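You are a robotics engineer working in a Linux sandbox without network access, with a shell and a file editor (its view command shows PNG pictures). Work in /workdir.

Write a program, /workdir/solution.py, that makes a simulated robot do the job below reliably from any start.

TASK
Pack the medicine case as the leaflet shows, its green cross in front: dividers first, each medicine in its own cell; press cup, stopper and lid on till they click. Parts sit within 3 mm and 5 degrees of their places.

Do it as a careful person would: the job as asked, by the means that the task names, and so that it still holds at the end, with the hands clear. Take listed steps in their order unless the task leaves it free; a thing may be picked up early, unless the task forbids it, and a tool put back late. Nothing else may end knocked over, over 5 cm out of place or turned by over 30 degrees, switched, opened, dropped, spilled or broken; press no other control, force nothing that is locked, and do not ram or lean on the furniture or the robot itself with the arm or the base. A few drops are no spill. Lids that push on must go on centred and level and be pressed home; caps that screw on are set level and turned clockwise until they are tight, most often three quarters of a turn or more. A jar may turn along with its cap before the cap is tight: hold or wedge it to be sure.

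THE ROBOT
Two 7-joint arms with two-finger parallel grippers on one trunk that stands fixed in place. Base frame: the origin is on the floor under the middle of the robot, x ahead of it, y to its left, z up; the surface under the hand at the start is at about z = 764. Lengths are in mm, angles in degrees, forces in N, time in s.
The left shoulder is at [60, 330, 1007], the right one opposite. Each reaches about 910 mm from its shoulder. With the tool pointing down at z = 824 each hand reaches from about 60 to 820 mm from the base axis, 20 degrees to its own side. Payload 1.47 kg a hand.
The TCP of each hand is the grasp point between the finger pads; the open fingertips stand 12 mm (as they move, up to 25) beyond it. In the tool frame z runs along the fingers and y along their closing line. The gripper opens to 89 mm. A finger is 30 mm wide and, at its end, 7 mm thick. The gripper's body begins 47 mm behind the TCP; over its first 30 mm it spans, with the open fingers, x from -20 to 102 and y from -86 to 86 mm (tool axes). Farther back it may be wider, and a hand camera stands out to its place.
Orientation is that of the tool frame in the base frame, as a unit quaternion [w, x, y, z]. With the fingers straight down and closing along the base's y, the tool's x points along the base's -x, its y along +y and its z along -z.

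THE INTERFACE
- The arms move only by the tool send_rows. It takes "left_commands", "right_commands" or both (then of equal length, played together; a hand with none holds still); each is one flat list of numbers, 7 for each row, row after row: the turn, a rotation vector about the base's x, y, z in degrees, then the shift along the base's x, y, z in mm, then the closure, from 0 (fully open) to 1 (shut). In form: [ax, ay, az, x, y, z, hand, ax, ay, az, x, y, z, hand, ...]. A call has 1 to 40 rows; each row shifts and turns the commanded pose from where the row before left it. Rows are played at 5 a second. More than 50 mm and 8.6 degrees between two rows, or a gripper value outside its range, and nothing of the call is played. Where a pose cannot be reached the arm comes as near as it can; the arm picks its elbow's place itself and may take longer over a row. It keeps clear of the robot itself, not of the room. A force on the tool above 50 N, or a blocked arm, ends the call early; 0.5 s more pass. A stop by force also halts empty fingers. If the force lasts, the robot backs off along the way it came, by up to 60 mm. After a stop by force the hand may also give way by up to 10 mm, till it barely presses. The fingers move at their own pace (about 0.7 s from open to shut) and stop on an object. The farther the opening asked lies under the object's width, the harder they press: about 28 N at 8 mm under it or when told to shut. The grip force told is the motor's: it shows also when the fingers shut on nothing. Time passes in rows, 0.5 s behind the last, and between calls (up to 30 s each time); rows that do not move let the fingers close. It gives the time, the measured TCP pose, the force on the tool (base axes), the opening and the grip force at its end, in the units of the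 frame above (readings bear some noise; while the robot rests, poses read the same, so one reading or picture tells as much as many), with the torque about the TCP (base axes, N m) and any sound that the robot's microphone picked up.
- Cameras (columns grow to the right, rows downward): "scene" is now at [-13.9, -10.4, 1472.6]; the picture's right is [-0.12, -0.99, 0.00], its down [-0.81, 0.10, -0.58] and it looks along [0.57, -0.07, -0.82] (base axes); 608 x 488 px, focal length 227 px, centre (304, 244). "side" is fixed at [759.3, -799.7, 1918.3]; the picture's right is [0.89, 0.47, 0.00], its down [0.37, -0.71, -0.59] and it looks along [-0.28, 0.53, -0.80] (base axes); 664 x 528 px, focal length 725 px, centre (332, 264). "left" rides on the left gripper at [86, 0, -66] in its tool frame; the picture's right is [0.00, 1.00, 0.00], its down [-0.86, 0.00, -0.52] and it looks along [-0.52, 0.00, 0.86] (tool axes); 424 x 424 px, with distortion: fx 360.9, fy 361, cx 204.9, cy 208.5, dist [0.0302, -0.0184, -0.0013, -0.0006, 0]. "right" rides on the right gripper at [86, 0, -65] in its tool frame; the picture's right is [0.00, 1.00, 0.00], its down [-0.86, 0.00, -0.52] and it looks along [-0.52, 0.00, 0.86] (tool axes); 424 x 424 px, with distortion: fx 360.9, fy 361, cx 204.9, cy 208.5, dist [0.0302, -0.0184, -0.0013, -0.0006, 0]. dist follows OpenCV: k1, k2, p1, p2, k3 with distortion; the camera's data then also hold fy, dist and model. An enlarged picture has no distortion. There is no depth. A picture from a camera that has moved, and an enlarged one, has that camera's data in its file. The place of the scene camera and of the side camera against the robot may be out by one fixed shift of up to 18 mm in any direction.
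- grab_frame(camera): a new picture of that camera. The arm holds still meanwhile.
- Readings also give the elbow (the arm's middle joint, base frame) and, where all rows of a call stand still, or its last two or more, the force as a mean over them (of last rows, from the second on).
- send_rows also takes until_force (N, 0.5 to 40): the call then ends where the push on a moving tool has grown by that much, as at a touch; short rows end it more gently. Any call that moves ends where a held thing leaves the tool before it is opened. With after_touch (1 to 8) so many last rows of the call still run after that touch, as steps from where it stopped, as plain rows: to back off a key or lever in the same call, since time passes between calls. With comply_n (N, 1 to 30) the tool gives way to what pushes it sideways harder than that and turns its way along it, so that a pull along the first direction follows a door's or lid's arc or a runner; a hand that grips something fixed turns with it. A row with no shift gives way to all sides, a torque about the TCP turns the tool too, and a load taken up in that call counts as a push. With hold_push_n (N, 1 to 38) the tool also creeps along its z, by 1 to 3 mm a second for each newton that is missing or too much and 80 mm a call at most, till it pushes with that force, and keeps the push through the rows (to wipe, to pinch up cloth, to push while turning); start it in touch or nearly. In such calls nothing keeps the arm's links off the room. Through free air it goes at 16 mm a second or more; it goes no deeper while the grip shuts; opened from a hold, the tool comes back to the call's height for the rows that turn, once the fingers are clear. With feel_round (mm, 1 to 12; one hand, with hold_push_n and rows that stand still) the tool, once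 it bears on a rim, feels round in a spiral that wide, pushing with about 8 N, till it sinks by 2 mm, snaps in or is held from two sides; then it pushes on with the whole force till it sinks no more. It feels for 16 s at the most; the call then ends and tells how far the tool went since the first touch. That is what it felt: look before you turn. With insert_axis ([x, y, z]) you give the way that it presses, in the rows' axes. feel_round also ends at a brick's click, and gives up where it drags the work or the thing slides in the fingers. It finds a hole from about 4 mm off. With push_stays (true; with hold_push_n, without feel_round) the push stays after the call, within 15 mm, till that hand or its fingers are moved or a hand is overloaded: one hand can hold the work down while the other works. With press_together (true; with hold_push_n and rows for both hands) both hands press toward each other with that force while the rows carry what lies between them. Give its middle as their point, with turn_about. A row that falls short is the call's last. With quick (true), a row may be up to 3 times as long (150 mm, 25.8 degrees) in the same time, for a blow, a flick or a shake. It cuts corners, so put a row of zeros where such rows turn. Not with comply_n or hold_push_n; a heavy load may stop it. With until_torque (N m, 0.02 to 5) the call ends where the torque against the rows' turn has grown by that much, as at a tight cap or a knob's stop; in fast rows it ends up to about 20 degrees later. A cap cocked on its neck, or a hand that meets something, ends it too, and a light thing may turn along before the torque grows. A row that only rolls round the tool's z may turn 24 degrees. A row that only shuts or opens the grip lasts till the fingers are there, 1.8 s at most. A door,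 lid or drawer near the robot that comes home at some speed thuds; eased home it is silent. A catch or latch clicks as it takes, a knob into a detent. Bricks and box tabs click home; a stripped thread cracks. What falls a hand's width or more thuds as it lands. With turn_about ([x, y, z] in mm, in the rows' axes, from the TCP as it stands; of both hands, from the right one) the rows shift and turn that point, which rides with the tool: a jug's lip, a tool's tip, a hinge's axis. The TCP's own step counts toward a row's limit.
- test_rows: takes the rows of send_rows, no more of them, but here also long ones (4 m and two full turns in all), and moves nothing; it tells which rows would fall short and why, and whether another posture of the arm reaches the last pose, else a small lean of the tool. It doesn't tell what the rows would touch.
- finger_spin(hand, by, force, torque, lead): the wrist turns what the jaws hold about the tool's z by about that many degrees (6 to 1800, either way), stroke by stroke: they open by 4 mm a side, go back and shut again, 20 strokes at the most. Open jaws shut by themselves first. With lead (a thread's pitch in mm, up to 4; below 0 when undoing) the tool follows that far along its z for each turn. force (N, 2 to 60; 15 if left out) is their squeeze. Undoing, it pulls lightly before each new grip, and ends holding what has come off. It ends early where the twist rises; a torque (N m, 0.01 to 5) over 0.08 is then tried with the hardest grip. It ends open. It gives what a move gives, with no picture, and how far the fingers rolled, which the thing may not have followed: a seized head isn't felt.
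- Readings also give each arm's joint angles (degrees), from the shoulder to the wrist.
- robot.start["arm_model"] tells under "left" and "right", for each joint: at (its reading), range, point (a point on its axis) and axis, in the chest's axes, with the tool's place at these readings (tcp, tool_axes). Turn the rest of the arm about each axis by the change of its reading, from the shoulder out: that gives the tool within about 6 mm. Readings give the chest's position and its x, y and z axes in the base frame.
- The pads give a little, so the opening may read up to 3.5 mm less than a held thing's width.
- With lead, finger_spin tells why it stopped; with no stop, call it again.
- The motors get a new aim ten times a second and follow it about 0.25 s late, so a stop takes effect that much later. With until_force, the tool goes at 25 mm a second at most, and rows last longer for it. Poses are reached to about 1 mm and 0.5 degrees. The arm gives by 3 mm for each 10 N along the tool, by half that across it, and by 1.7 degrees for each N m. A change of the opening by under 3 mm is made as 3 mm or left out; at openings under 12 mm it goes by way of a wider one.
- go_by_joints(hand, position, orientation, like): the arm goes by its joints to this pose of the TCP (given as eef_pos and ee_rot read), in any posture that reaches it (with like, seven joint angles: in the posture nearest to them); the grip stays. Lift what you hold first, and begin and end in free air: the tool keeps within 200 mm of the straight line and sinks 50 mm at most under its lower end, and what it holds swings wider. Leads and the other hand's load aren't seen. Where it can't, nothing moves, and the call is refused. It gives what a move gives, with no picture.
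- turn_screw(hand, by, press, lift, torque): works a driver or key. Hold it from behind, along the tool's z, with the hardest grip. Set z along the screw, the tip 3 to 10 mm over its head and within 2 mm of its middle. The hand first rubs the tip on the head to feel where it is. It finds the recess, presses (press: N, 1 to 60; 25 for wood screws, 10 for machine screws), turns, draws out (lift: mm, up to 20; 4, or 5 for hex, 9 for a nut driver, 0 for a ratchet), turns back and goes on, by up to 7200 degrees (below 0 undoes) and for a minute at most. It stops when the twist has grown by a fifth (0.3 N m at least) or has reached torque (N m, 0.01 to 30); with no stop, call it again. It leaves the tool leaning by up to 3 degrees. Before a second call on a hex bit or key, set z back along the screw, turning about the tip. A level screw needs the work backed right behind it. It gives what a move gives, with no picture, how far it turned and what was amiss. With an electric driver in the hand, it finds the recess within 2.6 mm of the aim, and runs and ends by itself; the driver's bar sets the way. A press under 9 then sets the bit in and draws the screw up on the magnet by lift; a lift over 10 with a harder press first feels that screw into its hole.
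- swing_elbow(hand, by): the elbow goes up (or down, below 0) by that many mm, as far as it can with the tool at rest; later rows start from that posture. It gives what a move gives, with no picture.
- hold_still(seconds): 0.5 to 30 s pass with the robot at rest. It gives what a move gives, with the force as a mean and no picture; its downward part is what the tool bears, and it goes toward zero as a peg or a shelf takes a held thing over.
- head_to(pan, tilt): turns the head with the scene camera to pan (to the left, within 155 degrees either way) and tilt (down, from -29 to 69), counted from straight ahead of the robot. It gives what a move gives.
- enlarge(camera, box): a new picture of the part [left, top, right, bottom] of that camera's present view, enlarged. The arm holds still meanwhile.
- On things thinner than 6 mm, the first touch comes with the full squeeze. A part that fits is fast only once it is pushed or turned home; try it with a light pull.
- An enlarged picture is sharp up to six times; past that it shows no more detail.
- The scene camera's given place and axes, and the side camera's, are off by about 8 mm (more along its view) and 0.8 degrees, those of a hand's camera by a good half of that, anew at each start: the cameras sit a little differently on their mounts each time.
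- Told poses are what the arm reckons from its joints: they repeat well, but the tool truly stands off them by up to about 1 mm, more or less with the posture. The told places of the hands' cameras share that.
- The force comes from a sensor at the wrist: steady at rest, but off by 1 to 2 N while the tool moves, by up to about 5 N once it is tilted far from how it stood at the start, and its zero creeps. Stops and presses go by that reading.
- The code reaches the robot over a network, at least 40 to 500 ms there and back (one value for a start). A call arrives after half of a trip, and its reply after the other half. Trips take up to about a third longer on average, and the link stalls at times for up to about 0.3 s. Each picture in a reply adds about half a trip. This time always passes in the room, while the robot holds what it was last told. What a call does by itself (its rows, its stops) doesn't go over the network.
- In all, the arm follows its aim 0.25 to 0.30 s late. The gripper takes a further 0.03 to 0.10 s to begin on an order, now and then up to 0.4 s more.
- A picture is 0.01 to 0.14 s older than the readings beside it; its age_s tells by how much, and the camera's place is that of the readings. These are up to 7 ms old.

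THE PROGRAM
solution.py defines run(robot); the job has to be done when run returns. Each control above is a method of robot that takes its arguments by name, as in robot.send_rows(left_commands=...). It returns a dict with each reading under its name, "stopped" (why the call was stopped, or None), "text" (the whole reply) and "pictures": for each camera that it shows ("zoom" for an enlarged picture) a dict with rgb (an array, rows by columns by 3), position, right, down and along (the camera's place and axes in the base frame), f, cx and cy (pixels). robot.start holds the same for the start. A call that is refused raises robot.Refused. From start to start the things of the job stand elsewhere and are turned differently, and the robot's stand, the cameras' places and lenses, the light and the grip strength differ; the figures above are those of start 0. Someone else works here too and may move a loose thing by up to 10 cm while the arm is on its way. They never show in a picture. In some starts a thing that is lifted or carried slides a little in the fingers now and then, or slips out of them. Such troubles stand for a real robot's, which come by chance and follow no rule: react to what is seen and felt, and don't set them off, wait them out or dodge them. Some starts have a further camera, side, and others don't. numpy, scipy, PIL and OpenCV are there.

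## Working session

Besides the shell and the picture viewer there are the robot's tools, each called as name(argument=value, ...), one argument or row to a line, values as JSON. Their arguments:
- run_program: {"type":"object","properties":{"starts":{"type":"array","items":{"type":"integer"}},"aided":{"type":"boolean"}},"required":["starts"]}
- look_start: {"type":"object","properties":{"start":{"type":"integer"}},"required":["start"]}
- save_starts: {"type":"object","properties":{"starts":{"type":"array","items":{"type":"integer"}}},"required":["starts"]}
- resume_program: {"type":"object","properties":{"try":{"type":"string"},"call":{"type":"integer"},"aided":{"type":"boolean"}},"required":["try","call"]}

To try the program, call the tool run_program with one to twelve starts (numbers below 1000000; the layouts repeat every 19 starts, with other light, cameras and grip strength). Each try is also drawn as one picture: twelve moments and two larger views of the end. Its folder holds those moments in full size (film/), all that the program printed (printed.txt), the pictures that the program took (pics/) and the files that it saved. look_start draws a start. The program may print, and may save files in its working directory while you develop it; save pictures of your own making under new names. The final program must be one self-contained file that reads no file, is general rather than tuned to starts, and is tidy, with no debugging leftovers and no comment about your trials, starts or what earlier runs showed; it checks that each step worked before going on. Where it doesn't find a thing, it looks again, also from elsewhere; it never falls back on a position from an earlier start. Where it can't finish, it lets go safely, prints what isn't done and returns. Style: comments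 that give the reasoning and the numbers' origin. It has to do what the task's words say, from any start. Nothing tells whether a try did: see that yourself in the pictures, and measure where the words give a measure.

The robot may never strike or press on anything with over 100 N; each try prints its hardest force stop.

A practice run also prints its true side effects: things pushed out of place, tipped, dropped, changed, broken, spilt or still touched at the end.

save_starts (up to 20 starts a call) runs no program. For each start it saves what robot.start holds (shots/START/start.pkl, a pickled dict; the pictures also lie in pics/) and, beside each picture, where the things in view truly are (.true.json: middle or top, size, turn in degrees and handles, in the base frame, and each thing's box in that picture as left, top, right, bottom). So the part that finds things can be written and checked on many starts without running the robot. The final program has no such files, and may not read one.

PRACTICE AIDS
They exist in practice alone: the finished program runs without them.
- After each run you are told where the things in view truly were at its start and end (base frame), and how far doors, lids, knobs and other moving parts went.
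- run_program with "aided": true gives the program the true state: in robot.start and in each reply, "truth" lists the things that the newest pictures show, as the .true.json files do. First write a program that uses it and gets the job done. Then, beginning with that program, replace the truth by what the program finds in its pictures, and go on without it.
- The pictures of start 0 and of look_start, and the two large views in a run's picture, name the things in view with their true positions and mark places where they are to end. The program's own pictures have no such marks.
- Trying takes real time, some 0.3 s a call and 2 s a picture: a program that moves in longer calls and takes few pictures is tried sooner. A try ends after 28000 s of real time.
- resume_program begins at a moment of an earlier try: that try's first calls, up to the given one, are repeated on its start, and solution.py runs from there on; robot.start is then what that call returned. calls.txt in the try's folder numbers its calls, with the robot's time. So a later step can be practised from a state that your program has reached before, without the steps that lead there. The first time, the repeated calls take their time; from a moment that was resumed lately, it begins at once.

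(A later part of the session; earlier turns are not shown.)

run_program(
  starts=[95,77,79,81,82,83,85,86,88,90,92,93],
  aided=true,
)

```text
start 95: the program ran to its end; ended at 1437 s after 848 calls; force stops 0; side effects: none; picture: runs/018_start95/film.png
truly, at the start (base frame, mm): long divider middle [535.0, 300.0, 789.0], turned -90.0 degrees; short divider middle [370.0, 220.0, 789.0], turned -90.0 degrees; short divider middle [415.0, 220.0, 789.0], turned -90.0 degrees; short divider middle [460.0, 220.0, 789.0], turned -90.0 degrees; cough syrup bottle middle [435.0, -334.0, 809.0], turned 59.0 degrees; gauze roll middle [329.0, -218.0, 803.0], turned 16.0 degrees; tablet tube middle [270.0, -287.0, 782.0], turned -90.0 degrees; plaster carton middle [398.0, -154.0, 804.0], turned -71.0 degrees; eye drop bottle middle [339.0, -108.0, 805.0], turned -80.0 degrees; saline carton middle [503.0, -386.0, 804.0], turned -167.0 degrees; lotion bottle middle [363.0, -475.0, 784.0], turned 180.0 degrees; balm jar middle [429.0, -223.0, 802.0], turned -107.0 degrees; dosing cup middle [736.0, -257.0, 774.0], turned 136.0 degrees; tube stopper middle [552.0, -282.0, 782.0], turned 141.0 degrees; case lid middle [585.0, 10.0, 814.0], turned -90.0 degrees; medicine case middle [430.0, 10.0, 792.0], turned -90.0 degrees
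truly, at the end (base frame, mm): long divider middle [431.0, 9.0, 793.0], turned -90.0 degrees; short divider middle [431.0, 9.0, 793.0], turned -180.0 degrees; short divider middle [431.0, 60.0, 793.0], turned 180.0 degrees; short divider middle [431.0, -41.0, 793.0], turned -180.0 degrees; cough syrup bottle middle [459.0, 86.0, 813.0], turned 10.0 degrees; gauze roll middle [458.0, 34.0, 807.0], turned 136.0 degrees; tablet tube middle [459.0, -15.0, 805.0], turned 147.0 degrees; plaster carton middle [458.0, -66.0, 808.0], turned -89.0 degrees; eye drop bottle middle [404.0, 86.0, 809.0], turned -120.0 degrees; saline carton middle [404.0, 35.0, 808.0], turned -89.0 degrees; lotion bottle middle [404.0, -15.0, 814.0], turned 176.0 degrees; balm jar middle [404.0, -67.0, 806.0], turned -102.0 degrees; dosing cup middle [459.0, 86.0, 843.0], turned -31.0 degrees; tube stopper middle [459.0, -15.0, 836.0], turned 81.0 degrees; case lid middle [431.0, 9.0, 847.0], turned 90.0 degrees
truly, parts that move: right tool box catch turns from 0 (shut) to 100 (open) degrees: 0 at the start, 0 to 0 on the way, 0 at the end
plasters: the right arm stopped: stopped (right hand): the held thing left the tool; the commanded pose is now the measured one
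cup: the right arm stopped: stopped in row 4 (right hand): the held thing left the tool; the commanded pose is now the measured one
lid: the left arm stopped: stopped in row 2 (left hand): the held thing left the tool; the commanded pose is now the measured one
The case is packed and shut.
wall 3239 s, cpu 312 s, 848 calls, 241 pictures

start 77: the program ran to its end; ended at 880 s after 563 calls; force stops 0; side effects: none; picture: runs/018_start77/film.png
truly, at the start (base frame, mm): long divider middle [585.0, 200.0, 789.0], turned -90.0 degrees; short divider middle [420.0, 120.0, 789.0], turned -90.0 degrees; short divider middle [465.0, 120.0, 789.0], turned -90.0 degrees; short divider middle [510.0, 120.0, 789.0], turned -90.0 degrees; cough syrup bottle middle [501.0, -508.0, 809.0], turned 83.0 degrees; gauze roll middle [376.0, -309.0, 803.0], turned 67.0 degrees; tablet tube middle [374.0, -184.0, 801.0], turned 54.0 degrees; plaster carton middle [380.0, -505.0, 804.0], turned -43.0 degrees; eye drop bottle middle [654.0, -492.0, 805.0], turned 142.0 degrees; saline carton middle [356.0, -385.0, 801.0], turned 63.0 degrees; lotion bottle middle [531.0, -431.0, 810.0], turned 2.0 degrees; balm jar middle [538.0, -245.0, 802.0], turned 8.0 degrees; dosing cup middle [601.0, -294.0, 782.0], turned 26.0 degrees; tube stopper middle [708.0, -242.0, 779.0], turned -36.0 degrees; case lid middle [635.0, -90.0, 814.0], turned -90.0 degrees; medicine case middle [480.0, -90.0, 792.0], turned -90.0 degrees
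truly, at the end (base frame, mm): long divider middle [481.0, -89.0, 793.0], turned 90.0 degrees; short divider middle [481.0, -39.0, 793.0], turned 180.0 degrees; short divider middle [481.0, -89.0, 793.0], turned 180.0 degrees; short divider middle [481.0, -140.0, 793.0], turned 180.0 degrees; cough syrup bottle middle [509.0, -14.0, 813.0], turned 48.0 degrees; gauze roll middle [508.0, -64.0, 807.0], turned -170.0 degrees; tablet tube middle [509.0, -114.0, 805.0], turned 3.0 degrees; plaster carton middle [508.0, -165.0, 808.0], turned 90.0 degrees; eye drop bottle middle [454.0, -13.0, 809.0], turned 107.0 degrees; saline carton middle [454.0, -64.0, 808.0], turned 90.0 degrees; lotion bottle middle [454.0, -114.0, 814.0], turned 15.0 degrees; balm jar middle [453.0, -165.0, 806.0], turned 8.0 degrees; dosing cup middle [509.0, -14.0, 843.0], turned 30.0 degrees; tube stopper middle [509.0, -114.0, 836.0], turned -79.0 degrees; case lid middle [481.0, -89.0, 847.0], turned -90.0 degrees
truly, parts that move: right tool box catch turns from 0 (shut) to 100 (open) degrees: 0 at the start, 0 to 0 on the way, 0 at the end
The case is packed and shut.
wall 2065 s, cpu 167 s, 563 calls, 165 pictures

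start 79: the program ran to its end; ended at 1329 s after 745 calls; force stops 0; side effects: none; picture: runs/018_start79/film.png
truly, at the start (base frame, mm): long divider middle [685.0, 400.0, 789.0], turned -90.0 degrees; short divider middle [520.0, 320.0, 789.0], turned -90.0 degrees; short divider middle [565.0, 320.0, 789.0], turned -90.0 degrees; short divider middle [610.0, 320.0, 789.0], turned -90.0 degrees; cough syrup bottle middle [655.0, -183.0, 809.0], turned 166.0 degrees; gauze roll middle [479.0, -193.0, 803.0], turned -82.0 degrees; tablet tube middle [486.0, -22.0, 801.0], turned 127.0 degrees; plaster carton middle [500.0, -270.0, 804.0], turned 123.0 degrees; eye drop bottle middle [718.0, -295.0, 805.0], turned -169.0 degrees; saline carton middle [608.0, -278.0, 804.0], turned 42.0 degrees; lotion bottle middle [562.0, -146.0, 810.0], turned -16.0 degrees; balm jar middle [568.0, -61.0, 802.0], turned 0.0 degrees; dosing cup middle [796.0, -168.0, 782.0], turned 17.0 degrees; tube stopper middle [692.0, -92.0, 782.0], turned 166.0 degrees; case lid middle [735.0, 110.0, 814.0], turned -90.0 degrees; medicine case middle [580.0, 110.0, 792.0], turned -90.0 degrees
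truly, at the end (base frame, mm): long divider middle [581.0, 110.0, 793.0], turned -90.0 degrees; short divider middle [581.0, 161.0, 793.0], turned -180.0 degrees; short divider middle [581.0, 110.0, 793.0], turned -180.0 degrees; short divider middle [581.0, 59.0, 793.0], turned -180.0 degrees; cough syrup bottle middle [655.0, -183.0, 809.0], turned 166.0 degrees; gauze roll middle [479.0, -193.0, 803.0], turned -82.0 degrees; tablet tube middle [609.0, 85.0, 805.0], turned -158.0 degrees; plaster carton middle [609.0, 34.0, 808.0], turned 90.0 degrees; eye drop bottle middle [718.0, -295.0, 805.0], turned -169.0 degrees; saline carton middle [608.0, -278.0, 804.0], turned 42.0 degrees; lotion bottle middle [562.0, -146.0, 810.0], turned -16.0 degrees; balm jar middle [568.0, -61.0, 802.0], turned 0.0 degrees; dosing cup middle [796.0, -168.0, 782.0], turned 17.0 degrees; tube stopper middle [692.0, -92.0, 782.0], turned 166.0 degrees; case lid middle [735.0, 110.0, 814.0], turned -90.0 degrees; yellow t-shirt middle [562.0, -700.0, 786.0], its own corners (two of the hem, then the upper outer ends) [[511.0, -723.0, 767.0], [566.0, -694.0, 766.0], [594.0, -762.0, 765.0], [518.0, -585.0, 765.0]], the middle of its top edge [607.0, -665.0, 766.0], 22% lying open
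truly, parts that move: right tool box catch turns from 0 (shut) to 100 (open) degrees: 0 at the start, 0 to 0 on the way, 0 at the end
gauze: the gauze could not be measured
gauze: the gauze could not be measured
gauze: the gauze could not be measured
gauze: the gauze could not be measured
gauze: the gauze could not be measured
gauze: the gauze could not be measured
gauze: the gauze could not be measured
gauze: the gauze could not be measured
gauze: the gauze could not be measured
gauze: the gauze could not be measured
gauze: the gauze could not be measured
gauze: the gauze could not be measured
gauze: the gauze could not be measured
gauze: the gauze could not be measured
gauze: the gauze could not be measured
gauze: the gauze could not be measured
Stopped: the gauze could not be packed. Not done: gauze, syrup, stopper, cup, balm, lotion, saline, eye drops, lid
wall 2966 s, cpu 504 s, 745 calls, 271 pictures

start 81: the program ran to its end; ended at 1304 s after 693 calls; force stops 0; side effects: none; picture: runs/018_start81/film.png
truly, at the start (base frame, mm): long divider middle [535.0, 200.0, 789.0], turned -90.0 degrees; short divider middle [370.0, 120.0, 789.0], turned -90.0 degrees; short divider middle [415.0, 120.0, 789.0], turned -90.0 degrees; short divider middle [460.0, 120.0, 789.0], turned -90.0 degrees; cough syrup bottle middle [448.0, -507.0, 809.0], turned 171.0 degrees; gauze roll middle [333.0, -382.0, 803.0], turned 43.0 degrees; tablet tube middle [485.0, -395.0, 801.0], turned -90.0 degrees; plaster carton middle [308.0, -213.0, 802.0], turned -117.0 degrees; eye drop bottle middle [357.0, -443.0, 805.0], turned -69.0 degrees; saline carton middle [424.0, -254.0, 804.0], turned -176.0 degrees; lotion bottle middle [348.0,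 -575.0, 784.0], turned 3.0 degrees; balm jar middle [334.0, -276.0, 802.0], turned -113.0 degrees; dosing cup middle [552.0, -348.0, 782.0], turned 1.0 degrees; tube stopper middle [657.0, -383.0, 780.0], turned -80.0 degrees; case lid middle [585.0, -90.0, 814.0], turned -90.0 degrees; medicine board middle [485.0, -90.0, 774.0], turned -90.0 degrees
truly, at the end (base frame, mm): long divider middle [430.0, -90.0, 793.0], turned 90.0 degrees; short divider middle [431.0, -40.0, 793.0], turned -180.0 degrees; short divider middle [430.0, -90.0, 793.0], turned -180.0 degrees; short divider middle [430.0, -141.0, 793.0], turned 0.0 degrees; cough syrup bottle middle [457.0, -14.0, 813.0], turned 141.0 degrees; gauze roll middle [457.0, -65.0, 807.0], turned 179.0 degrees; tablet tube middle [458.0, -115.0, 805.0], turned -141.0 degrees; plaster carton middle [458.0, -167.0, 808.0], turned -90.0 degrees; eye drop bottle middle [403.0, -14.0, 809.0], turned -98.0 degrees; saline carton middle [403.0, -65.0, 808.0], turned -89.0 degrees; lotion bottle middle [403.0, -116.0, 814.0], turned 21.0 degrees; balm jar middle [403.0, -167.0, 806.0], turned -133.0 degrees; dosing cup middle [457.0, -14.0, 843.0], turned 1.0 degrees; tube stopper middle [458.0, -115.0, 836.0], turned -124.0 degrees; case lid middle [430.0, -90.0, 847.0], turned -90.0 degrees
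truly, parts that move: right tool box catch turns from 0 (shut) to 100 (open) degrees: 0 at the start, 0 to 0 on the way, 0 at the end
short divider 1: the short divider 1 does not go in
The case is packed and shut.
wall 3027 s, cpu 219 s, 693 calls, 193 pictures

start 82: the program ran to its end; ended at 1135 s after 627 calls; force stops 0; side effects: none; picture: runs/018_start82/film.png
truly, at the start (base frame, mm): long divider middle [685.0, 350.0, 789.0], turned -90.0 degrees; short divider middle [520.0, 270.0, 789.0], turned -90.0 degrees; short divider middle [565.0, 270.0, 789.0], turned -90.0 degrees; short divider middle [610.0, 270.0, 789.0], turned -90.0 degrees; cough syrup bottle middle [574.0, -159.0, 809.0], turned 105.0 degrees; gauze roll middle [488.0, -289.0, 803.0], turned -172.0 degrees; tablet tube middle [605.0, -251.0, 801.0], turned 80.0 degrees; plaster carton middle [668.0, -115.0, 804.0], turned -112.0 degrees; eye drop bottle middle [481.0, -204.0, 805.0], turned 59.0 degrees; saline carton middle [458.0, -54.0, 802.0], turned 140.0 degrees; lotion bottle middle [549.0, -418.0, 784.0], turned -178.0 degrees; balm jar middle [649.0, -181.0, 802.0], turned 147.0 degrees; dosing cup middle [761.0, -204.0, 782.0], turned -8.0 degrees; tube stopper middle [772.0, -100.0, 782.0], turned -165.0 degrees; case lid middle [735.0, 60.0, 814.0], turned -90.0 degrees
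truly, at the end (base frame, mm): long divider middle [581.0, 60.0, 793.0], turned -90.0 degrees; short divider middle [581.0, 111.0, 793.0], turned -179.0 degrees; short divider middle [581.0, 60.0, 793.0], turned -180.0 degrees; short divider middle [581.0, 10.0, 793.0], turned -180.0 degrees; cough syrup bottle middle [606.0, 137.0, 813.0], turned -180.0 degrees; gauze roll middle [608.0, 86.0, 807.0], turned -96.0 degrees; tablet tube middle [610.0, 34.0, 805.0], turned 35.0 degrees; plaster carton middle [608.0, -15.0, 808.0], turned -91.0 degrees; eye drop bottle middle [553.0, 136.0, 809.0], turned 28.0 degrees; saline carton middle [554.0, 86.0, 808.0], turned 90.0 degrees; lotion bottle middle [554.0, 35.0, 814.0], turned 101.0 degrees; balm jar middle [554.0, -16.0, 806.0], turned 156.0 degrees; dosing cup middle [606.0, 137.0, 843.0], turned 2.0 degrees; tube stopper middle [610.0, 34.0, 836.0], turned 136.0 degrees; case lid middle [581.0, 61.0, 847.0], turned -90.0 degrees
truly, parts that move: right tool box catch turns from 0 (shut) to 100 (open) degrees: 0 at the start, 0 to 0 on the way, 0 at the end
tablet tube: the tablet tube is not where it was
The case is packed and shut.
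wall 2611 s, cpu 200 s, 627 calls, 172 pictures

start 83: the program ran to its end; ended at 1648 s after 994 calls; force stops 0; side effects: none; picture: runs/018_start83/film.png
truly, at the start (base frame, mm): long divider middle [585.0, 350.0, 789.0], turned -90.0 degrees; short divider middle [420.0, 270.0, 789.0], turned -90.0 degrees; short divider middle [465.0, 270.0, 789.0], turned -90.0 degrees; short divider middle [510.0, 270.0, 789.0], turned -90.0 degrees; cough syrup bottle middle [558.0, -319.0, 809.0], turned 67.0 degrees; gauze roll middle [386.0, -36.0, 803.0], turned -79.0 degrees; tablet tube middle [469.0, -357.0, 801.0], turned -143.0 degrees; plaster carton middle [388.0, -261.0, 804.0], turned -110.0 degrees; eye drop bottle middle [515.0, -125.0, 805.0], turned -169.0 degrees; saline carton middle [545.0, -240.0, 804.0], turned -168.0 degrees; lotion bottle middle [381.0, -114.0, 810.0], turned 30.0 degrees; balm jar middle [458.0, -279.0, 802.0], turned 82.0 degrees; dosing cup middle [706.0, -204.0, 780.0], turned -58.0 degrees; tube stopper middle [697.0, -115.0, 782.0], turned 45.0 degrees; case lid middle [635.0, 60.0, 814.0], turned -90.0 degrees; medicine case middle [480.0, 60.0, 792.0], turned -90.0 degrees
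truly, at the end (base frame, mm): long divider middle [520.0, 125.0, 800.0], turned 93.0 degrees; short divider middle [520.0, 125.0, 800.0], turned 3.0 degrees; short divider middle [523.0, 74.0, 797.0], turned 3.0 degrees; short divider middle [518.0, 176.0, 802.0], turned 3.0 degrees; cough syrup bottle middle [491.0, 46.0, 815.0], turned -174.0 degrees; gauze roll middle [493.0, 98.0, 811.0], turned 74.0 degrees; tablet tube middle [493.0, 151.0, 812.0], turned -9.0 degrees; plaster carton middle [491.0, 203.0, 817.0], turned 92.0 degrees; eye drop bottle middle [545.0, 44.0, 813.0], turned -25.0 degrees; saline carton middle [547.0, 100.0, 815.0], turned 93.0 degrees; lotion bottle middle [547.0, 149.0, 823.0], turned -138.0 degrees; balm jar middle [548.0, 204.0, 817.0], turned -91.0 degrees; dosing cup middle [490.0, 44.0, 845.0], turned 121.0 degrees; tube stopper middle [492.0, 150.0, 843.0], turned 167.0 degrees; case lid middle [518.0, 123.0, 855.0], turned 93.0 degrees; yellow t-shirt middle [462.0, -750.0, 786.0], its own corners (two of the hem, then the upper outer ends) [[411.0, -773.0, 767.0], [466.0, -744.0, 766.0], [494.0, -812.0, 765.0], [418.0, -635.0, 765.0]], the middle of its top edge [507.0, -715.0, 766.0], 22% lying open
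truly, parts that move: right tool box catch turns from 0 (shut) to 100 (open) degrees: 0 at the start, 0 to 0 on the way, 0 at the end
lid: the lid does not go in
Stopped: the lid could not be packed. Not done: lid
wall 4341 s, cpu 272 s, 994 calls, 259 pictures

start 85: the program ran to its end; ended at 1332 s after 659 calls; force stops 0; side effects: none; picture: runs/018_start85/film.png
truly, at the start (base frame, mm): long divider middle [585.0, 250.0, 789.0], turned -90.0 degrees; short divider middle [420.0, 170.0, 789.0], turned -90.0 degrees; short divider middle [465.0, 170.0, 789.0], turned -90.0 degrees; short divider middle [510.0, 170.0, 789.0], turned -90.0 degrees; cough syrup bottle middle [397.0, -527.0, 784.0], turned -2.0 degrees; gauze roll middle [516.0, -190.0, 803.0], turned -135.0 degrees; tablet tube middle [447.0, -236.0, 801.0], turned 114.0 degrees; plaster carton middle [471.0, -312.0, 804.0], turned -13.0 degrees; eye drop bottle middle [465.0, -425.0, 805.0], turned -114.0 degrees; saline carton middle [382.0, -154.0, 804.0], turned -161.0 degrees; lotion bottle middle [374.0, -351.0, 810.0], turned -112.0 degrees; balm jar middle [382.0, -240.0, 802.0], turned 111.0 degrees; dosing cup middle [609.0, -372.0, 782.0], turned -72.0 degrees; tube stopper middle [745.0, -327.0, 774.0], turned -46.0 degrees; case lid middle [635.0, -40.0, 814.0], turned -90.0 degrees; medicine case middle [480.0, -40.0, 792.0], turned -90.0 degrees
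truly, at the end (base frame, mm): long divider middle [481.0, -39.0, 793.0], turned 90.0 degrees; short divider middle [482.0, 12.0, 793.0], turned -180.0 degrees; short divider middle [481.0, -39.0, 793.0], turned -180.0 degrees; short divider middle [482.0, -90.0, 793.0], turned -180.0 degrees; cough syrup bottle middle [509.0, 38.0, 813.0], turned -88.0 degrees; gauze roll middle [509.0, -14.0, 807.0], turned 175.0 degrees; tablet tube middle [509.0, -65.0, 805.0], turned 56.0 degrees; plaster carton middle [509.0, -115.0, 808.0], turned 90.0 degrees; eye drop bottle middle [454.0, 37.0, 809.0], turned -143.0 degrees; saline carton middle [454.0, -13.0, 808.0], turned -89.0 degrees; lotion bottle middle [454.0, -65.0, 814.0], turned -124.0 degrees; balm jar middle [455.0, -115.0, 806.0], turned 102.0 degrees; dosing cup middle [509.0, 38.0, 843.0], turned -66.0 degrees; tube stopper middle [509.0, -65.0, 836.0], turned -93.0 degrees; case lid middle [481.0, -39.0, 847.0], turned -90.0 degrees
truly, parts that move: right tool box catch turns from 0 (shut) to 100 (open) degrees: 0 at the start, 0 to 0 on the way, 0 at the end
long divider: the left arm stopped: stopped in row 3 (left hand): the held thing left the tool; the commanded pose is now the measured one
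The case is packed and shut.
wall 3014 s, cpu 255 s, 659 calls, 189 pictures

start 86: the program ran to its end; ended at 1177 s after 669 calls; force stops 0; side effects: none; picture: runs/018_start86/film.png
truly, at the start (base frame, mm): long divider middle [535.0, 200.0, 789.0], turned -90.0 degrees; short divider middle [370.0, 120.0, 789.0], turned -90.0 degrees; short divider middle [415.0, 120.0, 789.0], turned -90.0 degrees; short divider middle [460.0, 120.0, 789.0], turned -90.0 degrees; cough syrup bottle middle [352.0, -273.0, 809.0], turned -52.0 degrees; gauze roll middle [337.0, -207.0, 803.0], turned -16.0 degrees; tablet tube middle [338.0, -439.0, 801.0], turned 69.0 degrees; plaster carton middle [499.0, -317.0, 804.0], turned -21.0 degrees; eye drop bottle middle [403.0, -564.0, 781.0], turned -2.0 degrees; saline carton middle [453.0, -239.0, 804.0], turned 122.0 degrees; lotion bottle middle [621.0, -493.0, 810.0], turned 27.0 degrees; balm jar middle [372.0, -346.0, 802.0], turned -38.0 degrees; dosing cup middle [685.0, -370.0, 774.0], turned -117.0 degrees; tube stopper middle [535.0, -240.0, 782.0], turned -46.0 degrees; case lid middle [585.0, -90.0, 814.0], turned -90.0 degrees; medicine case middle [430.0, -90.0, 792.0], turned -90.0 degrees
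truly, at the end (base frame, mm): long divider middle [431.0, -90.0, 793.0], turned -90.0 degrees; short divider middle [431.0, -40.0, 793.0], turned -180.0 degrees; short divider middle [431.0, -91.0, 793.0], turned 180.0 degrees; short divider middle [431.0, -141.0, 793.0], turned -180.0 degrees; cough syrup bottle middle [458.0, -15.0, 813.0], turned 34.0 degrees; gauze roll middle [458.0, -65.0, 807.0], turned 110.0 degrees; tablet tube middle [458.0, -116.0, 805.0], turned 25.0 degrees; plaster carton middle [459.0, -167.0, 808.0], turned -90.0 degrees; eye drop bottle middle [404.0, -15.0, 809.0], turned -39.0 degrees; saline carton middle [404.0, -66.0, 808.0], turned 91.0 degrees; lotion bottle middle [404.0, -116.0, 814.0], turned 41.0 degrees; balm jar middle [404.0, -167.0, 806.0], turned -36.0 degrees; dosing cup middle [458.0, -15.0, 843.0], turned -118.0 degrees; tube stopper middle [458.0, -116.0, 836.0], turned -45.0 degrees; case lid middle [431.0, -91.0, 847.0], turned -90.0 degrees
truly, parts that move: right tool box catch turns from 0 (shut) to 100 (open) degrees: 0 at the start, 0 to 0 on the way, 0 at the end
long divider: the long divider is not where it was
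The case is packed and shut.
wall 2742 s, cpu 223 s, 669 calls, 192 pictures

start 88: the program ran to its end; ended at 953 s after 614 calls; force stops 0; side effects: none; picture: runs/018_start88/film.png
truly, at the start (base frame, mm): long divider middle [685.0, 200.0, 789.0], turned -90.0 degrees; short divider middle [520.0, 120.0, 789.0], turned -90.0 degrees; short divider middle [565.0, 120.0, 789.0], turned -90.0 degrees; short divider middle [610.0, 120.0, 789.0], turned -90.0 degrees; cough syrup bottle middle [477.0, -460.0, 809.0], turned 12.0 degrees; gauze roll middle [493.0, -381.0, 803.0], turned -1.0 degrees; tablet tube middle [635.0, -395.0, 801.0], turned -90.0 degrees; plaster carton middle [483.0, -184.0, 804.0], turned -179.0 degrees; eye drop bottle middle [621.0, -467.0, 805.0], turned 40.0 degrees; saline carton middle [652.0, -331.0, 804.0], turned -180.0 degrees; lotion bottle middle [597.0, -265.0, 810.0], turned 175.0 degrees; balm jar middle [487.0, -276.0, 802.0], turned 175.0 degrees; dosing cup middle [786.0, -212.0, 782.0], turned 151.0 degrees; tube stopper middle [689.0, -261.0, 782.0], turned -115.0 degrees; case lid middle [738.0, -65.0, 814.0], turned -96.0 degrees; medicine case middle [580.0, -90.0, 792.0], turned -90.0 degrees
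truly, at the end (base frame, mm): long divider middle [580.0, -90.0, 793.0], turned -90.0 degrees; short divider middle [580.0, -90.0, 793.0], turned -180.0 degrees; short divider middle [580.0, -39.0, 793.0], turned 180.0 degrees; short divider middle [580.0, -141.0, 793.0], turned -180.0 degrees; cough syrup bottle middle [608.0, -13.0, 813.0], turned -36.0 degrees; gauze roll middle [608.0, -63.0, 807.0], turned -48.0 degrees; tablet tube middle [608.0, -115.0, 805.0], turned -121.0 degrees; plaster carton middle [607.0, -164.0, 808.0], turned -90.0 degrees; eye drop bottle middle [554.0, -13.0, 809.0], turned -7.0 degrees; saline carton middle [554.0, -63.0, 808.0], turned -90.0 degrees; lotion bottle middle [554.0, -115.0, 814.0], turned -178.0 degrees; balm jar middle [554.0, -166.0, 806.0], turned 174.0 degrees; dosing cup middle [608.0, -13.0, 843.0], turned 92.0 degrees; tube stopper middle [608.0, -115.0, 836.0], turned -175.0 degrees; case lid middle [580.0, -90.0, 847.0], turned -90.0 degrees
truly, parts that move: right tool box catch turns from 0 (shut) to 100 (open) degrees: 0 at the start, 0 to 0 on the way, 0 at the end
The case is packed and shut.
wall 2308 s, cpu 191 s, 614 calls, 169 pictures

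start 90: the program ran to its end; ended at 1042 s after 672 calls; force stops 0; side effects: none; picture: runs/018_start90/film.png
truly, at the start (base frame, mm): long divider middle [685.0, 250.0, 789.0], turned -90.0 degrees; short divider middle [520.0, 170.0, 789.0], turned -90.0 degrees; short divider middle [565.0, 170.0, 789.0], turned -90.0 degrees; short divider middle [610.0, 170.0, 789.0], turned -90.0 degrees; cough syrup bottle middle [476.0, -283.0, 809.0], turned 140.0 degrees; gauze roll middle [562.0, -179.0, 803.0], turned -110.0 degrees; tablet tube middle [591.0, -419.0, 801.0], turned 121.0 degrees; plaster carton middle [552.0, -238.0, 804.0], turned 80.0 degrees; eye drop bottle middle [424.0, -352.0, 781.0], turned 86.0 degrees; saline carton middle [453.0, -130.0, 801.0], turned -97.0 degrees; lotion bottle middle [472.0, -436.0, 810.0], turned -106.0 degrees; balm jar middle [549.0, -347.0, 802.0], turned 60.0 degrees; dosing cup middle [808.0, -290.0, 779.0], turned -132.0 degrees; tube stopper middle [765.0, -190.0, 782.0], turned 21.0 degrees; case lid middle [735.0, -40.0, 814.0], turned -90.0 degrees; medicine case middle [580.0, -40.0, 792.0], turned -90.0 degrees
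truly, at the end (base frame, mm): long divider middle [581.0, -40.0, 793.0], turned -90.0 degrees; short divider middle [581.0, 10.0, 793.0], turned -180.0 degrees; short divider middle [581.0, -41.0, 793.0], turned 180.0 degrees; short divider middle [581.0, -91.0, 793.0], turned 180.0 degrees; cough syrup bottle middle [609.0, 37.0, 813.0], turned 90.0 degrees; gauze roll middle [609.0, -15.0, 807.0], turned -108.0 degrees; tablet tube middle [609.0, -66.0, 805.0], turned 76.0 degrees; plaster carton middle [608.0, -116.0, 808.0], turned 91.0 degrees; eye drop bottle middle [554.0, 36.0, 809.0], turned -133.0 degrees; saline carton middle [554.0, -15.0, 808.0], turned -89.0 degrees; lotion bottle middle [554.0, -66.0, 814.0], turned -92.0 degrees; balm jar middle [553.0, -117.0, 806.0], turned 60.0 degrees; dosing cup middle [609.0, 37.0, 843.0], turned -135.0 degrees; tube stopper middle [609.0, -66.0, 836.0], turned 85.0 degrees; case lid middle [581.0, -40.0, 847.0], turned -90.0 degrees
truly, parts that move: right tool box catch turns from 0 (shut) to 100 (open) degrees: 0 at the start, 0 to 0 on the way, 0 at the end
The case is packed and shut.
wall 2449 s, cpu 184 s, 672 calls, 185 pictures

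start 92: the program ran to its end; ended at 1579 s after 793 calls; force stops 0; side effects: none; picture: runs/018_start92/film.png
truly, at the start (base frame, mm): long divider middle [735.0, 300.0, 789.0], turned -90.0 degrees; short divider middle [570.0, 220.0, 789.0], turned -90.0 degrees; short divider middle [615.0, 220.0, 789.0], turned -90.0 degrees; short divider middle [660.0, 220.0, 789.0], turned -90.0 degrees; cough syrup bottle middle [605.0, -310.0, 809.0], turned -128.0 degrees; gauze roll middle [628.0, -164.0, 803.0], turned 86.0 degrees; tablet tube middle [526.0, -261.0, 801.0], turned -135.0 degrees; plaster carton middle [685.0, -225.0, 804.0], turned 0.0 degrees; eye drop bottle middle [607.0, -247.0, 805.0], turned 110.0 degrees; saline carton middle [685.0, -155.0, 804.0], turned 0.0 degrees; lotion bottle middle [564.0, -473.0, 784.0], turned -3.0 degrees; balm jar middle [539.0, -193.0, 802.0], turned -54.0 degrees; dosing cup middle [828.0, -151.0, 782.0], turned 164.0 degrees; tube stopper middle [748.0, -263.0, 782.0], turned 100.0 degrees; case lid middle [785.0, 10.0, 814.0], turned -90.0 degrees; medicine case middle [630.0, 10.0, 792.0], turned -90.0 degrees
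truly, at the end (base frame, mm): long divider middle [630.0, 9.0, 793.0], turned 90.0 degrees; short divider middle [631.0, 60.0, 793.0], turned 180.0 degrees; short divider middle [631.0, 9.0, 793.0], turned 180.0 degrees; short divider middle [630.0, -42.0, 793.0], turned 0.0 degrees; cough syrup bottle middle [658.0, 85.0, 813.0], turned 2.0 degrees; gauze roll middle [657.0, 36.0, 807.0], turned 160.0 degrees; tablet tube middle [657.0, -16.0, 805.0], turned 145.0 degrees; plaster carton middle [657.0, -65.0, 808.0], turned 90.0 degrees; eye drop bottle middle [603.0, 85.0, 809.0], turned -177.0 degrees; saline carton middle [605.0, 35.0, 808.0], turned 89.0 degrees; lotion bottle middle [604.0, -17.0, 814.0], turned 62.0 degrees; balm jar middle [605.0, -67.0, 806.0], turned -51.0 degrees; dosing cup middle [658.0, 85.0, 843.0], turned -170.0 degrees; tube stopper middle [657.0, -16.0, 836.0], turned 74.0 degrees; case lid middle [630.0, 9.0, 847.0], turned -90.0 degrees
truly, parts that move: right tool box catch turns from 0 (shut) to 100 (open) degrees: 0 at the start, 0 to 0 on the way, 0 at the end
long divider: the left arm stopped: stopped in row 4 (left hand): the held thing left the tool; the commanded pose is now the measured one
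short divider 1: the left arm stopped: stopped in row 4 (left hand): the held thing left the tool; the commanded pose is now the measured one
stopper: the stopper is not where it was
The case is packed and shut.
wall 3599 s, cpu 325 s, 793 calls, 217 pictures

start 93: the program ran to its end; ended at 1297 s after 699 calls; force stops 0; side effects: none; picture: runs/018_start93/film.png
truly, at the start (base frame, mm): long divider middle [635.0, 350.0, 789.0], turned -90.0 degrees; short divider middle [470.0, 270.0, 789.0], turned -90.0 degrees; short divider middle [515.0, 270.0, 789.0], turned -90.0 degrees; short divider middle [560.0, 270.0, 789.0], turned -90.0 degrees; cough syrup bottle middle [600.0, -352.0, 809.0], turned 72.0 degrees; gauze roll middle [429.0, -289.0, 803.0], turned 62.0 degrees; tablet tube middle [555.0, -282.0, 801.0], turned 136.0 degrees; plaster carton middle [405.0, -89.0, 801.0], turned 127.0 degrees; eye drop bottle middle [494.0, -92.0, 805.0], turned -95.0 degrees; saline carton middle [503.0, -156.0, 804.0], turned -97.0 degrees; lotion bottle middle [526.0, -416.0, 784.0], turned 178.0 degrees; balm jar middle [435.0, -164.0, 802.0], turned 51.0 degrees; dosing cup middle [749.0, -239.0, 782.0], turned 16.0 degrees; tube stopper middle [723.0, -147.0, 782.0], turned 77.0 degrees; case lid middle [685.0, 60.0, 814.0], turned -90.0 degrees; medicine case middle [530.0, 60.0, 792.0], turned -90.0 degrees
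truly, at the end (base frame, mm): long divider middle [530.0, 60.0, 793.0], turned -90.0 degrees; short divider middle [531.0, 59.0, 793.0], turned -179.0 degrees; short divider middle [530.0, 110.0, 793.0], turned -179.0 degrees; short divider middle [531.0, 9.0, 793.0], turned -180.0 degrees; cough syrup bottle middle [557.0, 137.0, 813.0], turned 132.0 degrees; gauze roll middle [558.0, 84.0, 807.0], turned 3.0 degrees; tablet tube middle [559.0, 34.0, 805.0], turned 85.0 degrees; plaster carton middle [559.0, -17.0, 808.0], turned 91.0 degrees; eye drop bottle middle [504.0, 135.0, 809.0], turned -128.0 degrees; saline carton middle [504.0, 85.0, 808.0], turned -90.0 degrees; lotion bottle middle [504.0, 34.0, 814.0], turned -111.0 degrees; balm jar middle [504.0, -17.0, 806.0], turned 59.0 degrees; dosing cup middle [557.0, 137.0, 843.0], turned 17.0 degrees; tube stopper middle [559.0, 34.0, 836.0], turned 21.0 degrees; case lid middle [530.0, 59.0, 847.0], turned -90.0 degrees
truly, parts that move: right tool box catch turns from 0 (shut) to 100 (open) degrees: 0 at the start, 0 to 0 on the way, 0 at the end
short divider 1: the left arm stopped: stopped (left hand): the held thing left the tool; the commanded pose is now the measured one
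The case is packed and shut.
wall 2932 s, cpu 207 s, 699 calls, 189 pictures
```

```bash
cd /workdir && grep -n -A200 -m1 " lid " runs/018_start83/log.txt | head -3; n=$(grep -n "measure lid" runs/018_start83/log.txt | head -1 | cut -d: -f1); tail -n +$((n-3)) runs/018_start83/log.txt | cut -c1-170 | head -120
```

```text
13:c67 t102 stock lid at [635.4  59.8 771. ] tilt 1.0 e0.62 c0.74 s1.5
14-c67 t102 stock long divider at [584.7 349.8 771.1] tilt 1.1 e0.68 c0.51 s2.2
15-c67 t102 stock short divider 1 at [508.  270.1 775.2] tilt 2.4 e0.76 c0.69 s2.8
c527 t875 off saline [0.7 0.2 0.1] 0.2
c527 t875 inspect eye drops at [451.5 135.7 776. ] tilt 0.0 e0.62 c0.76 s2.5
c527 t875 off eye drops [ 0.  -0.2  0.5] 0.1
c532 t884 measure lid at [634.5  59.9 771.6] tilt 0.0 e0.56 c0.78 s2.0 True
c532 t884 off lid [155.   -0.1 -31.9] 0.5
c532 t884 off lid [155.   -0.1 -31.9] 0.5
c532 t884 plan lid left 0.8 12 True False 0
c535 t892 hover lid at [634.4  59.7 770.6] tilt 0.0 e0.57 c0.78 s1.0
c538 t898 closed lid False 12.0 21.2 [-0.1 -0.1 -0.5  0.2  0.   0.1]
c545 t906 held lid at [478.8  61.2 873.8] tilt 0.5 e0.54 c0.71 s1.5 [ 0.9 -0.4 -0.5 -0.3  0.5  0.1]
c548 t910 held lid at [479.3  59.8 815.1] tilt 0.7 e0.54 c0.66 s1.1 [-0.1 -0.2  0.5  0.4 -0.5 -0.3]
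c550 t915 down lid 1.8 [-0.5  0.   1.6] [-0.2  0.1  1.8  0.1 -0.  -0.1]
c551 t916 press  4.6 0.7 [0.1 0.  0.  0.  0.  0. ] [-0.9  0.9] []
c552 t917 press  8.0 0.6 [ 0.4 -0.2  0.  -0.  -0.   0.2] [-2.2  1.6] []
c553 t919 press  14.9 0.5 [ 0.4 -0.3  0.  -0.1 -0.4 -0. ] [-2.1  1.6] []
c554 t920 press  19.4 0.4 [ 0.5 -0.3  0.  -0.2 -0.3 -0. ] [-2.1  2.4] []
  [c556 heard] snap
c560 t926 inspect lid at [480.   59.7 805.1] tilt 0.0 e0.58 c0.69 s1.3
c560 t926 off lid [-0.1 -0.2  1.5] 0.2
c566 t936 measure lid at [480.8  59.3 804.9] tilt 0.0 e0.67 c0.78 s1.3 True
c566 t936 off lid [-0.1 -0.2  0.9] 0.2
c566 t936 off lid [-0.1 -0.2  0.9] 0.2
c571 t948 press  3.5 5.9 [ 0.1 -0.1  0.  -0.1 -0.1  0.1] [-1.   1.1] []
c572 t949 press  8.3 5.9 [ 0.3 -0.3  0.   0.3  0.1 -0.5] [-1.1  1.7] []
c573 t950 press  14.0 5.8 [ 0.3 -0.1  0.  -0.3 -0.2  0. ] [-3.7  2.5] []
c574 t952 press  22.5 5.8 [ 0.5 -0.2  0.  -0.3  0.   0.4] [-3.7  3. ] []
c575 t953 press  30.1 5.7 [ 0.9 -0.2  0.  -0.3  0.1  0.4] [-5.   3.5] []
c576 t955 press  35.8 5.6 [ 0.8 -0.3  0.  -0.2 -0.1  0.3] [-2.8  2.8] []
c577 t956 press  43.8 5.5 [ 0.8 -0.3  0.  -0.3 -0.2  0.1] [-3.   3.1] []
c578 t958 press  46.3 5.5 [ 1.  -0.5  0.  -0.  -0.  -0.1] [-1.4  2. ] []
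c585 t968 measure lid at [479.9  59.3 804.6] tilt 0.0 e0.61 c0.76 s1.3 True
c585 t968 off lid [ 1.7 -0.4  0.6] 0.1
c585 t968 plan lid left 1.2 12 True False 0
c588 t974 hover lid at [480.6  59.2 803.9] tilt 0.0 e0.58 c0.62 s0.6
c591 t980 closed lid False 12.0 20.5 [-0.2  0.4 -0.2  0.  -0.2 -0. ]
c598 t991 held lid at [477.9  61.7 874.8] tilt 0.6 e0.55 c0.72 s1.5 [ 1.8 -0.5 -1.5  0.   0.4  0. ]
c601 t996 held lid at [476.9  59.5 815. ] tilt 0.8 e0.55 c0.66 s1.1 [-0.7 -0.7  0.3  0.5 -0.5 -0.3]
c603 t999 down lid 8.2 [ 0.2 -1.1  1.5] [ 0.1 -0.2  8.2  0.4  0.1 -0.1]
c604 t1001 down lid 5.3 [-0.1 -0.5  2.5] [-0.1  0.4  5.3  0.1  0.  -0.1]
c605 t1003 down lid 5.4 [ 0.1 -0.9  2.3] [-0.1 -0.3  5.4 -0.1  0.1 -0.1]
c608 t1004 held lid at [479.   70.7 816.1] tilt 4.2 e0.58 c0.59 s1.1 [ 5.6 -0.3 -0.5  0.3  4.6  0.1]
c610 t1011 down lid 8.5 [0.  0.9 0.4] [-0.1  0.3  8.5  0.3 -0.1  0.5]
c611 t1013 down lid 8.4 [ 0.2  0.7 -0.5] [ 0.  -0.   8.4 -0.2  0.1  0. ]
c614 t1014 held lid at [481.6  72.4 816.9] tilt 0.5 e0.58 c0.66 s1.2 [ 0.8  0.1 -0.6  0.1  0.2 -0.1]
c616 t1017 down lid 8.3 [ 0.3 -0.3  2.2] [ 0.3 -0.3  8.3 -0.1 -0.1 -0.4]
c617 t1019 down lid 8.3 [0.  0.3 2. ] [-0.1  0.5  8.3 -0.1  0.1 -0.1]
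c620 t1020 held lid at [482.7  79.2 816.6] tilt 0.2 e0.57 c0.65 s1.2 [ 0.1 -0.1  0.4  0.1  0.1 -0. ]
c622 t1023 down lid 7.0 [-0.3  0.1  2.1] [ 0.1 -0.4  7.   0.  -0.1  0.3]
c623 t1025 down lid 5.3 [-0.8 -0.3  2. ] [-0.7  0.3  5.3  0.3  0.1 -0.1]
c624 t1027 down lid 4.3 [-1.2  0.1  2.3] [ 0.2  0.4  4.3 -0.4 -0.3 -0.1]
c625 t1028 press  5.2 3.3 [ 0.5 -1.1  0.  -0.   0.2  0.2] [-0.4 -0.6] []
c626 t1030 press  8.4 2.4 [-0.5  0.7  0.  -0.2 -0.3  0.1] [ 0.8 -1.8] []
c627 t1031 press  15.4 2.3 [-0.4  0.9  0.  -0.3 -0.3 -0.2] [-1.1 -2. ] []
c628 t1032 press  18.6 2.6 [ 0.9  0.3  0.   0.1  0.2 -0.3] [-2.5 -1.1] []
c634 t1038 inspect lid at [484.   88.8 809.9] tilt 2.2 e0.53 c0.63 s1.3
c634 t1038 off lid [-0.8 -1.9  4.2] 2.2
c640 t1047 measure lid at [485.5  88.  809.7] tilt 2.7 e0.69 c0.79 s1.3 True
c640 t1047 off lid [-1.1 -1.8  3.9] 2.8
c640 t1047 off lid [-1.1 -1.8  3.9] 2.8
c645 t1059 press  3.3 6.7 [ 0.1  0.   0.  -0.  -0.3 -0. ] [0.5 0.6] []
c646 t1061 press  8.1 6.5 [ 0.9 -0.5  0.  -0.1 -0.   0. ] [-0.7  1.3] []
c647 t1062 press  13.1 6.4 [ 0.4 -0.2  0.  -0.2  0.2  0. ] [-0.1  1. ] []
c648 t1064 press  21.4 6.3 [ 0.5 -0.5  0.   0.4  0.3  0. ] [-0.1  1.2] []
c649 t1065 press  27.8 6.3 [ 0.2 -0.1  0.  -0.2 -0.2 -0.4] [ 0.9 -0.2] []
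c650 t1067 press  36.0 6.2 [ 0.3 -0.3  0.   0.4  0.  -0.1] [ 1.3 -0.1] []
c651 t1069 press  42.1 6.3 [ 0.1 -0.1  0.  -0.5 -0.1  0.3] [ 3.1 -0.5] []
c652 t1070 press  46.3 6.1 [ 0.  -0.3  0.   0.  -0.1  0.3] [ 3.4 -1.3] []
c660 t1083 measure lid at [485.5  86.2 810.8] tilt 2.5 e0.53 c0.80 s1.7 True
c660 t1083 off lid [-1.3 -4.6  3.6] 2.5
c660 t1083 plan lid left 0.9 12 True False 2
c663 t1090 hover lid at [484.8  86.7 810.6] tilt 2.5 e0.35 c0.72 s0.6
c666 t1095 closed lid False 12.0 22.5 [-0.6 -0.3 -0.3 -0.1  0.2 -0.1]
c673 t1108 held lid at [485.7  86.8 877.7] tilt 1.3 e0.55 c0.63 s1.2 [ 2.6 -0.5 -0.3  0.3  1.1 -0.1]
c676 t1116 held lid at [485.8  89.5 819. ] tilt 1.0 e0.55 c0.62 s1.0 [-0.4 -1.   0.2  1.1 -0.1  0.2]
c678 t1120 down lid 6.9 [-0.4  0.1  2.3] [-0.3 -0.7  6.9  0.2 -0.1  0. ]
c679 t1122 down lid 5.5 [ 0.  -0.1  2.4] [ 0.   0.5  5.5  0.2 -0.2  0.2]
c680 t1123 down lid 5.9 [0.3 0.5 2.3] [ 0.5  0.3  5.9  0.1  0.2 -0.1]
c683 t1124 held lid at [491.7  91.1 819.5] tilt 0.9 e0.55 c0.61 s1.1 [-0.1 -1.7 -0.5  1.4 -0.3 -0.2]
c685 t1128 down lid 7.4 [-0.2  0.6  1.8] [-0.7 -0.2  7.4 -0.2 -0.2 -0.2]
c686 t1129 down lid 7.2 [0.  0.9 2.4] [ 0.6  0.   7.2  0.  -0.  -0. ]
c689 t1130 held lid at [496.7  93.  819.1] tilt 0.3 e0.53 c0.62 s1.1 [-0.2 -0.7  0.5  0.5 -0.2 -0.1]
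c691 t1134 down lid 7.1 [-0.1 -0.3  1. ] [-0.2 -0.5  7.1  0.1  0.1  0. ]
c692 t1135 down lid 7.1 [ 0.5 -0.1  2.8] [-0.3  0.3  7.1 -0.1  0.3  0. ]
c695 t1136 held lid at [499.2  94.6 819.7] tilt 0.6 e0.54 c0.62 s1.1 [-0.2 -0.3 -0.1 -0.1 -0.1  0.3]
c697 t1140 down lid 6.6 [0.4 0.1 1.4] [ 1.  -0.4  6.6 -0.1 -0.2  0.1]
c698 t1141 down lid 6.4 [ 0.6 -0.1  2.3] [-0.6  0.3  6.4  0.1 -0.   0. ]
c701 t1142 held lid at [504.5  97.2 819.6] tilt 0.4 e0.52 c0.61 s1.1 [-0.3 -0.3  0.1  0.5  0.1  0.1]
c703 t1146 down lid 6.4 [0.2 0.1 0.8] [-0.4  0.5  6.4 -0.2  0.2  0. ]
c704 t1148 down lid 5.7 [0.1 0.4 2.9] [ 0.2 -0.4  5.7  0.1 -0.2  0.2]
>> lid: the lid does not go in
c724 t1182 measure lid at [ 510.4 -176.7  805.2] tilt 0.0 e0.59 c0.81 s2.0 True
c724 t1182 off lid [   1.9 -275.8   -4.1] 0.2
c724 t1182 off lid [   1.9 -275.8   -4.1] 0.2
c724 t1182 plan lid right 0.9 12 True False 0
c726 t1186 hover lid at [ 510.6 -175.8  804.4] tilt 0.0 e0.63 c0.65 s1.0
c729 t1191 closed lid False 12.0 23.7 [ 0.3  0.1  0.3 -0.2 -0.2  0. ]
c736 t1203 held lid at [508.   97.8 878.4] tilt 0.2 e0.52 c0.76 s1.1 [-1.6 -0.5  0.5 -0.2  0.2 -0. ]
c739 t1207 held lid at [509.9  95.7 818.9] tilt 2.3 e0.48 c0.76 s0.8 [-3.5  0.5  1.7 -0.1 -2.1  0.3]
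c741 t1217 down lid -0.4 [0.1 0.3 1.4] [ 0.7  0.5 -0.4 -0.1 -0.3 -0. ]
c742 t1218 press  5.5 -1.5 [ 0.1 -0.3  0.   0.2  0.   0. ] [-1.  -0.7] []
c743 t1219 press  10.6 -1.6 [ 0.  -0.4  0.   0.2  0.  -0.1] [-2.  -2.4] []
c744 t1221 press  14.5 -1.4 [ 0.3  1.4  0.  -0.2  0.1 -0.2] [-2.6 -3.7] []
c745 t1222 press  18.2 -2.4 [-0.1  1.2  0.   0.2 -0.6  0.5] [-3.1 -3.8] []
c746 t1223 press  20.8 -3.0 [ 0.8  0.7  0.  -0.5 -0.   0.2] [-2.2 -2.6] []
c747 t1224 press  19.6 -3.0 [ 1.   0.4  0.  -0.3 -0.   0. ] [0.9 0.6] []
c748 t1226 press  21.3 -3.0 [ 0.3  0.6  0.  -0.5 -0.3 -0.1] [2.6 1.9] []
c754 t1232 inspect lid at [512.4  98.9 808.9] tilt 3.0 e0.56 c0.78 s1.4
c754 t1232 off lid [ 1.1  2.2 -1.2] 3.0
c761 t1244 measure lid at [511.5 100.4 810.2] tilt 3.3 e0.60 c0.82 s1.5 True
c761 t1244 off lid [-1.3  3.4  0.3] 3.6
c761 t1244 off lid [-1.3  3.4  0.3] 3.6
c766 t1256 press  3.3 6.4 [ 0.  -0.1  0.  -0.1 -0.1  0. ] [-1.3  1.3] []
c767 t1258 press  7.9 6.4 [ 0.1 -0.1  0.  -0.1 -0.2 -0. ] [-2.9  0.9] []
c768 t1259 press  15.5 6.1 [ 0.7 -0.7  0.   0.6  0.5 -0. ] [-4.   2.1] []
c769 t1260 press  22.4 6.1 [ 0.5 -0.4  0.  -0.3 -0.3 -0.1] [-5.3  0.8] []
c770 t1262 press  28.6 6.0 [ 0.9 -0.4  0.  -0.1  0.1 -0.1] [-4.9  0.3] []
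c771 t1264 press  35.1 5.9 [ 1.  -0.7  0.   0.2 -0.   0.1] [-4.1  0.3] []
c772 t1265 press  42.5 5.8 [ 0.9 -0.6  0.  -0.1 -0.5  0.1] [-3.2 -1. ] []
c773 t1267 press  46.2 5.8 [ 0.7 -0.4  0.   0.2 -0.1  0.1] [-2.1 -2.1] []
c781 t1279 measure lid at [513.8 100.6 811.2] tilt 3.3 e0.62 c0.80 s1.5 True
```

```bash
cd /workdir && grep -n "gauze" runs/018_start79/log.txt | cut -c1-150 | head -24
```

```text
26:c69 t110 stock gauze at [ 479.8 -194.4  772.4] tilt 0.0 e0.43 c0.73 s3.4
88:c263 t460 measure gauze at [ 479.4 -193.1  773.6] tilt 0.0 e0.38 c0.79 s2.0 False
89:c263 t460 stock gauze at [ 479.4 -193.2  773.6] tilt 0.0 e0.40 c0.79 s2.0
90:c268 t469 measure gauze at [ 479.3 -193.2  773.9] tilt 0.0 e0.38 c0.79 s2.0 False
91:c268 t469 stock gauze at [ 480.6 -189.4  774.2] tilt 4.4 e0.42 c0.79 s2.0
92:c273 t477 measure gauze at [ 479.5 -193.4  773.7] tilt 0.0 e0.39 c0.79 s2.0 False
93:c273 t477 stock gauze at [ 479.5 -193.3  773.7] tilt 0.0 e0.39 c0.79 s2.0
94:c278 t485 measure gauze at [ 479.4 -193.3  773.5] tilt 0.0 e0.41 c0.79 s2.0 False
95:c278 t485 stock gauze at [ 479.4 -193.3  773.6] tilt 0.0 e0.41 c0.79 s2.0
96:c283 t494 measure gauze at [ 479.4 -193.2  773.7] tilt 0.0 e0.40 c0.79 s2.0 False
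97:c283 t494 stock gauze at [ 479.4 -193.1  773.9] tilt 0.0 e0.40 c0.79 s2.0
98:c288 t502 measure gauze at [ 479.5 -193.2  773.8] tilt 0.0 e0.39 c0.79 s2.0 False
99:c288 t502 stock gauze at [ 479.5 -193.2  773.8] tilt 0.0 e0.39 c0.79 s2.0
100:>> gauze: the gauze could not be measured
101:c293 t510 measure gauze at [ 479.4 -193.   773.8] tilt 0.0 e0.39 c0.79 s2.0 False
102:c293 t510 stock gauze at [ 479.4 -193.   773.9] tilt 0.0 e0.38 c0.79 s2.0
103:c298 t518 measure gauze at [ 479.5 -193.1  773.9] tilt 0.0 e0.39 c0.79 s2.0 False
104:c298 t518 stock gauze at [ 480.5 -189.   774.3] tilt 4.8 e0.43 c0.79 s2.0
105:c303 t527 measure gauze at [ 480.6 -189.4  774.1] tilt 4.5 e0.42 c0.79 s2.0 False
106:c303 t527 stock gauze at [ 479.5 -193.2  773.7] tilt 0.0 e0.38 c0.80 s2.0
107:c308 t536 measure gauze at [ 479.4 -193.2  773.6] tilt 0.0 e0.39 c0.79 s2.0 False
108:c308 t536 stock gauze at [ 479.4 -193.2  773.6] tilt 0.0 e0.39 c0.79 s2.0
109:c313 t545 measure gauze at [ 479.3 -193.2  773.6] tilt 0.0 e0.39 c0.79 s2.0 False
110:c313 t545 stock gauze at [ 479.4 -193.3  773.7] tilt 0.0 e0.40 c0.79 s2.0
```

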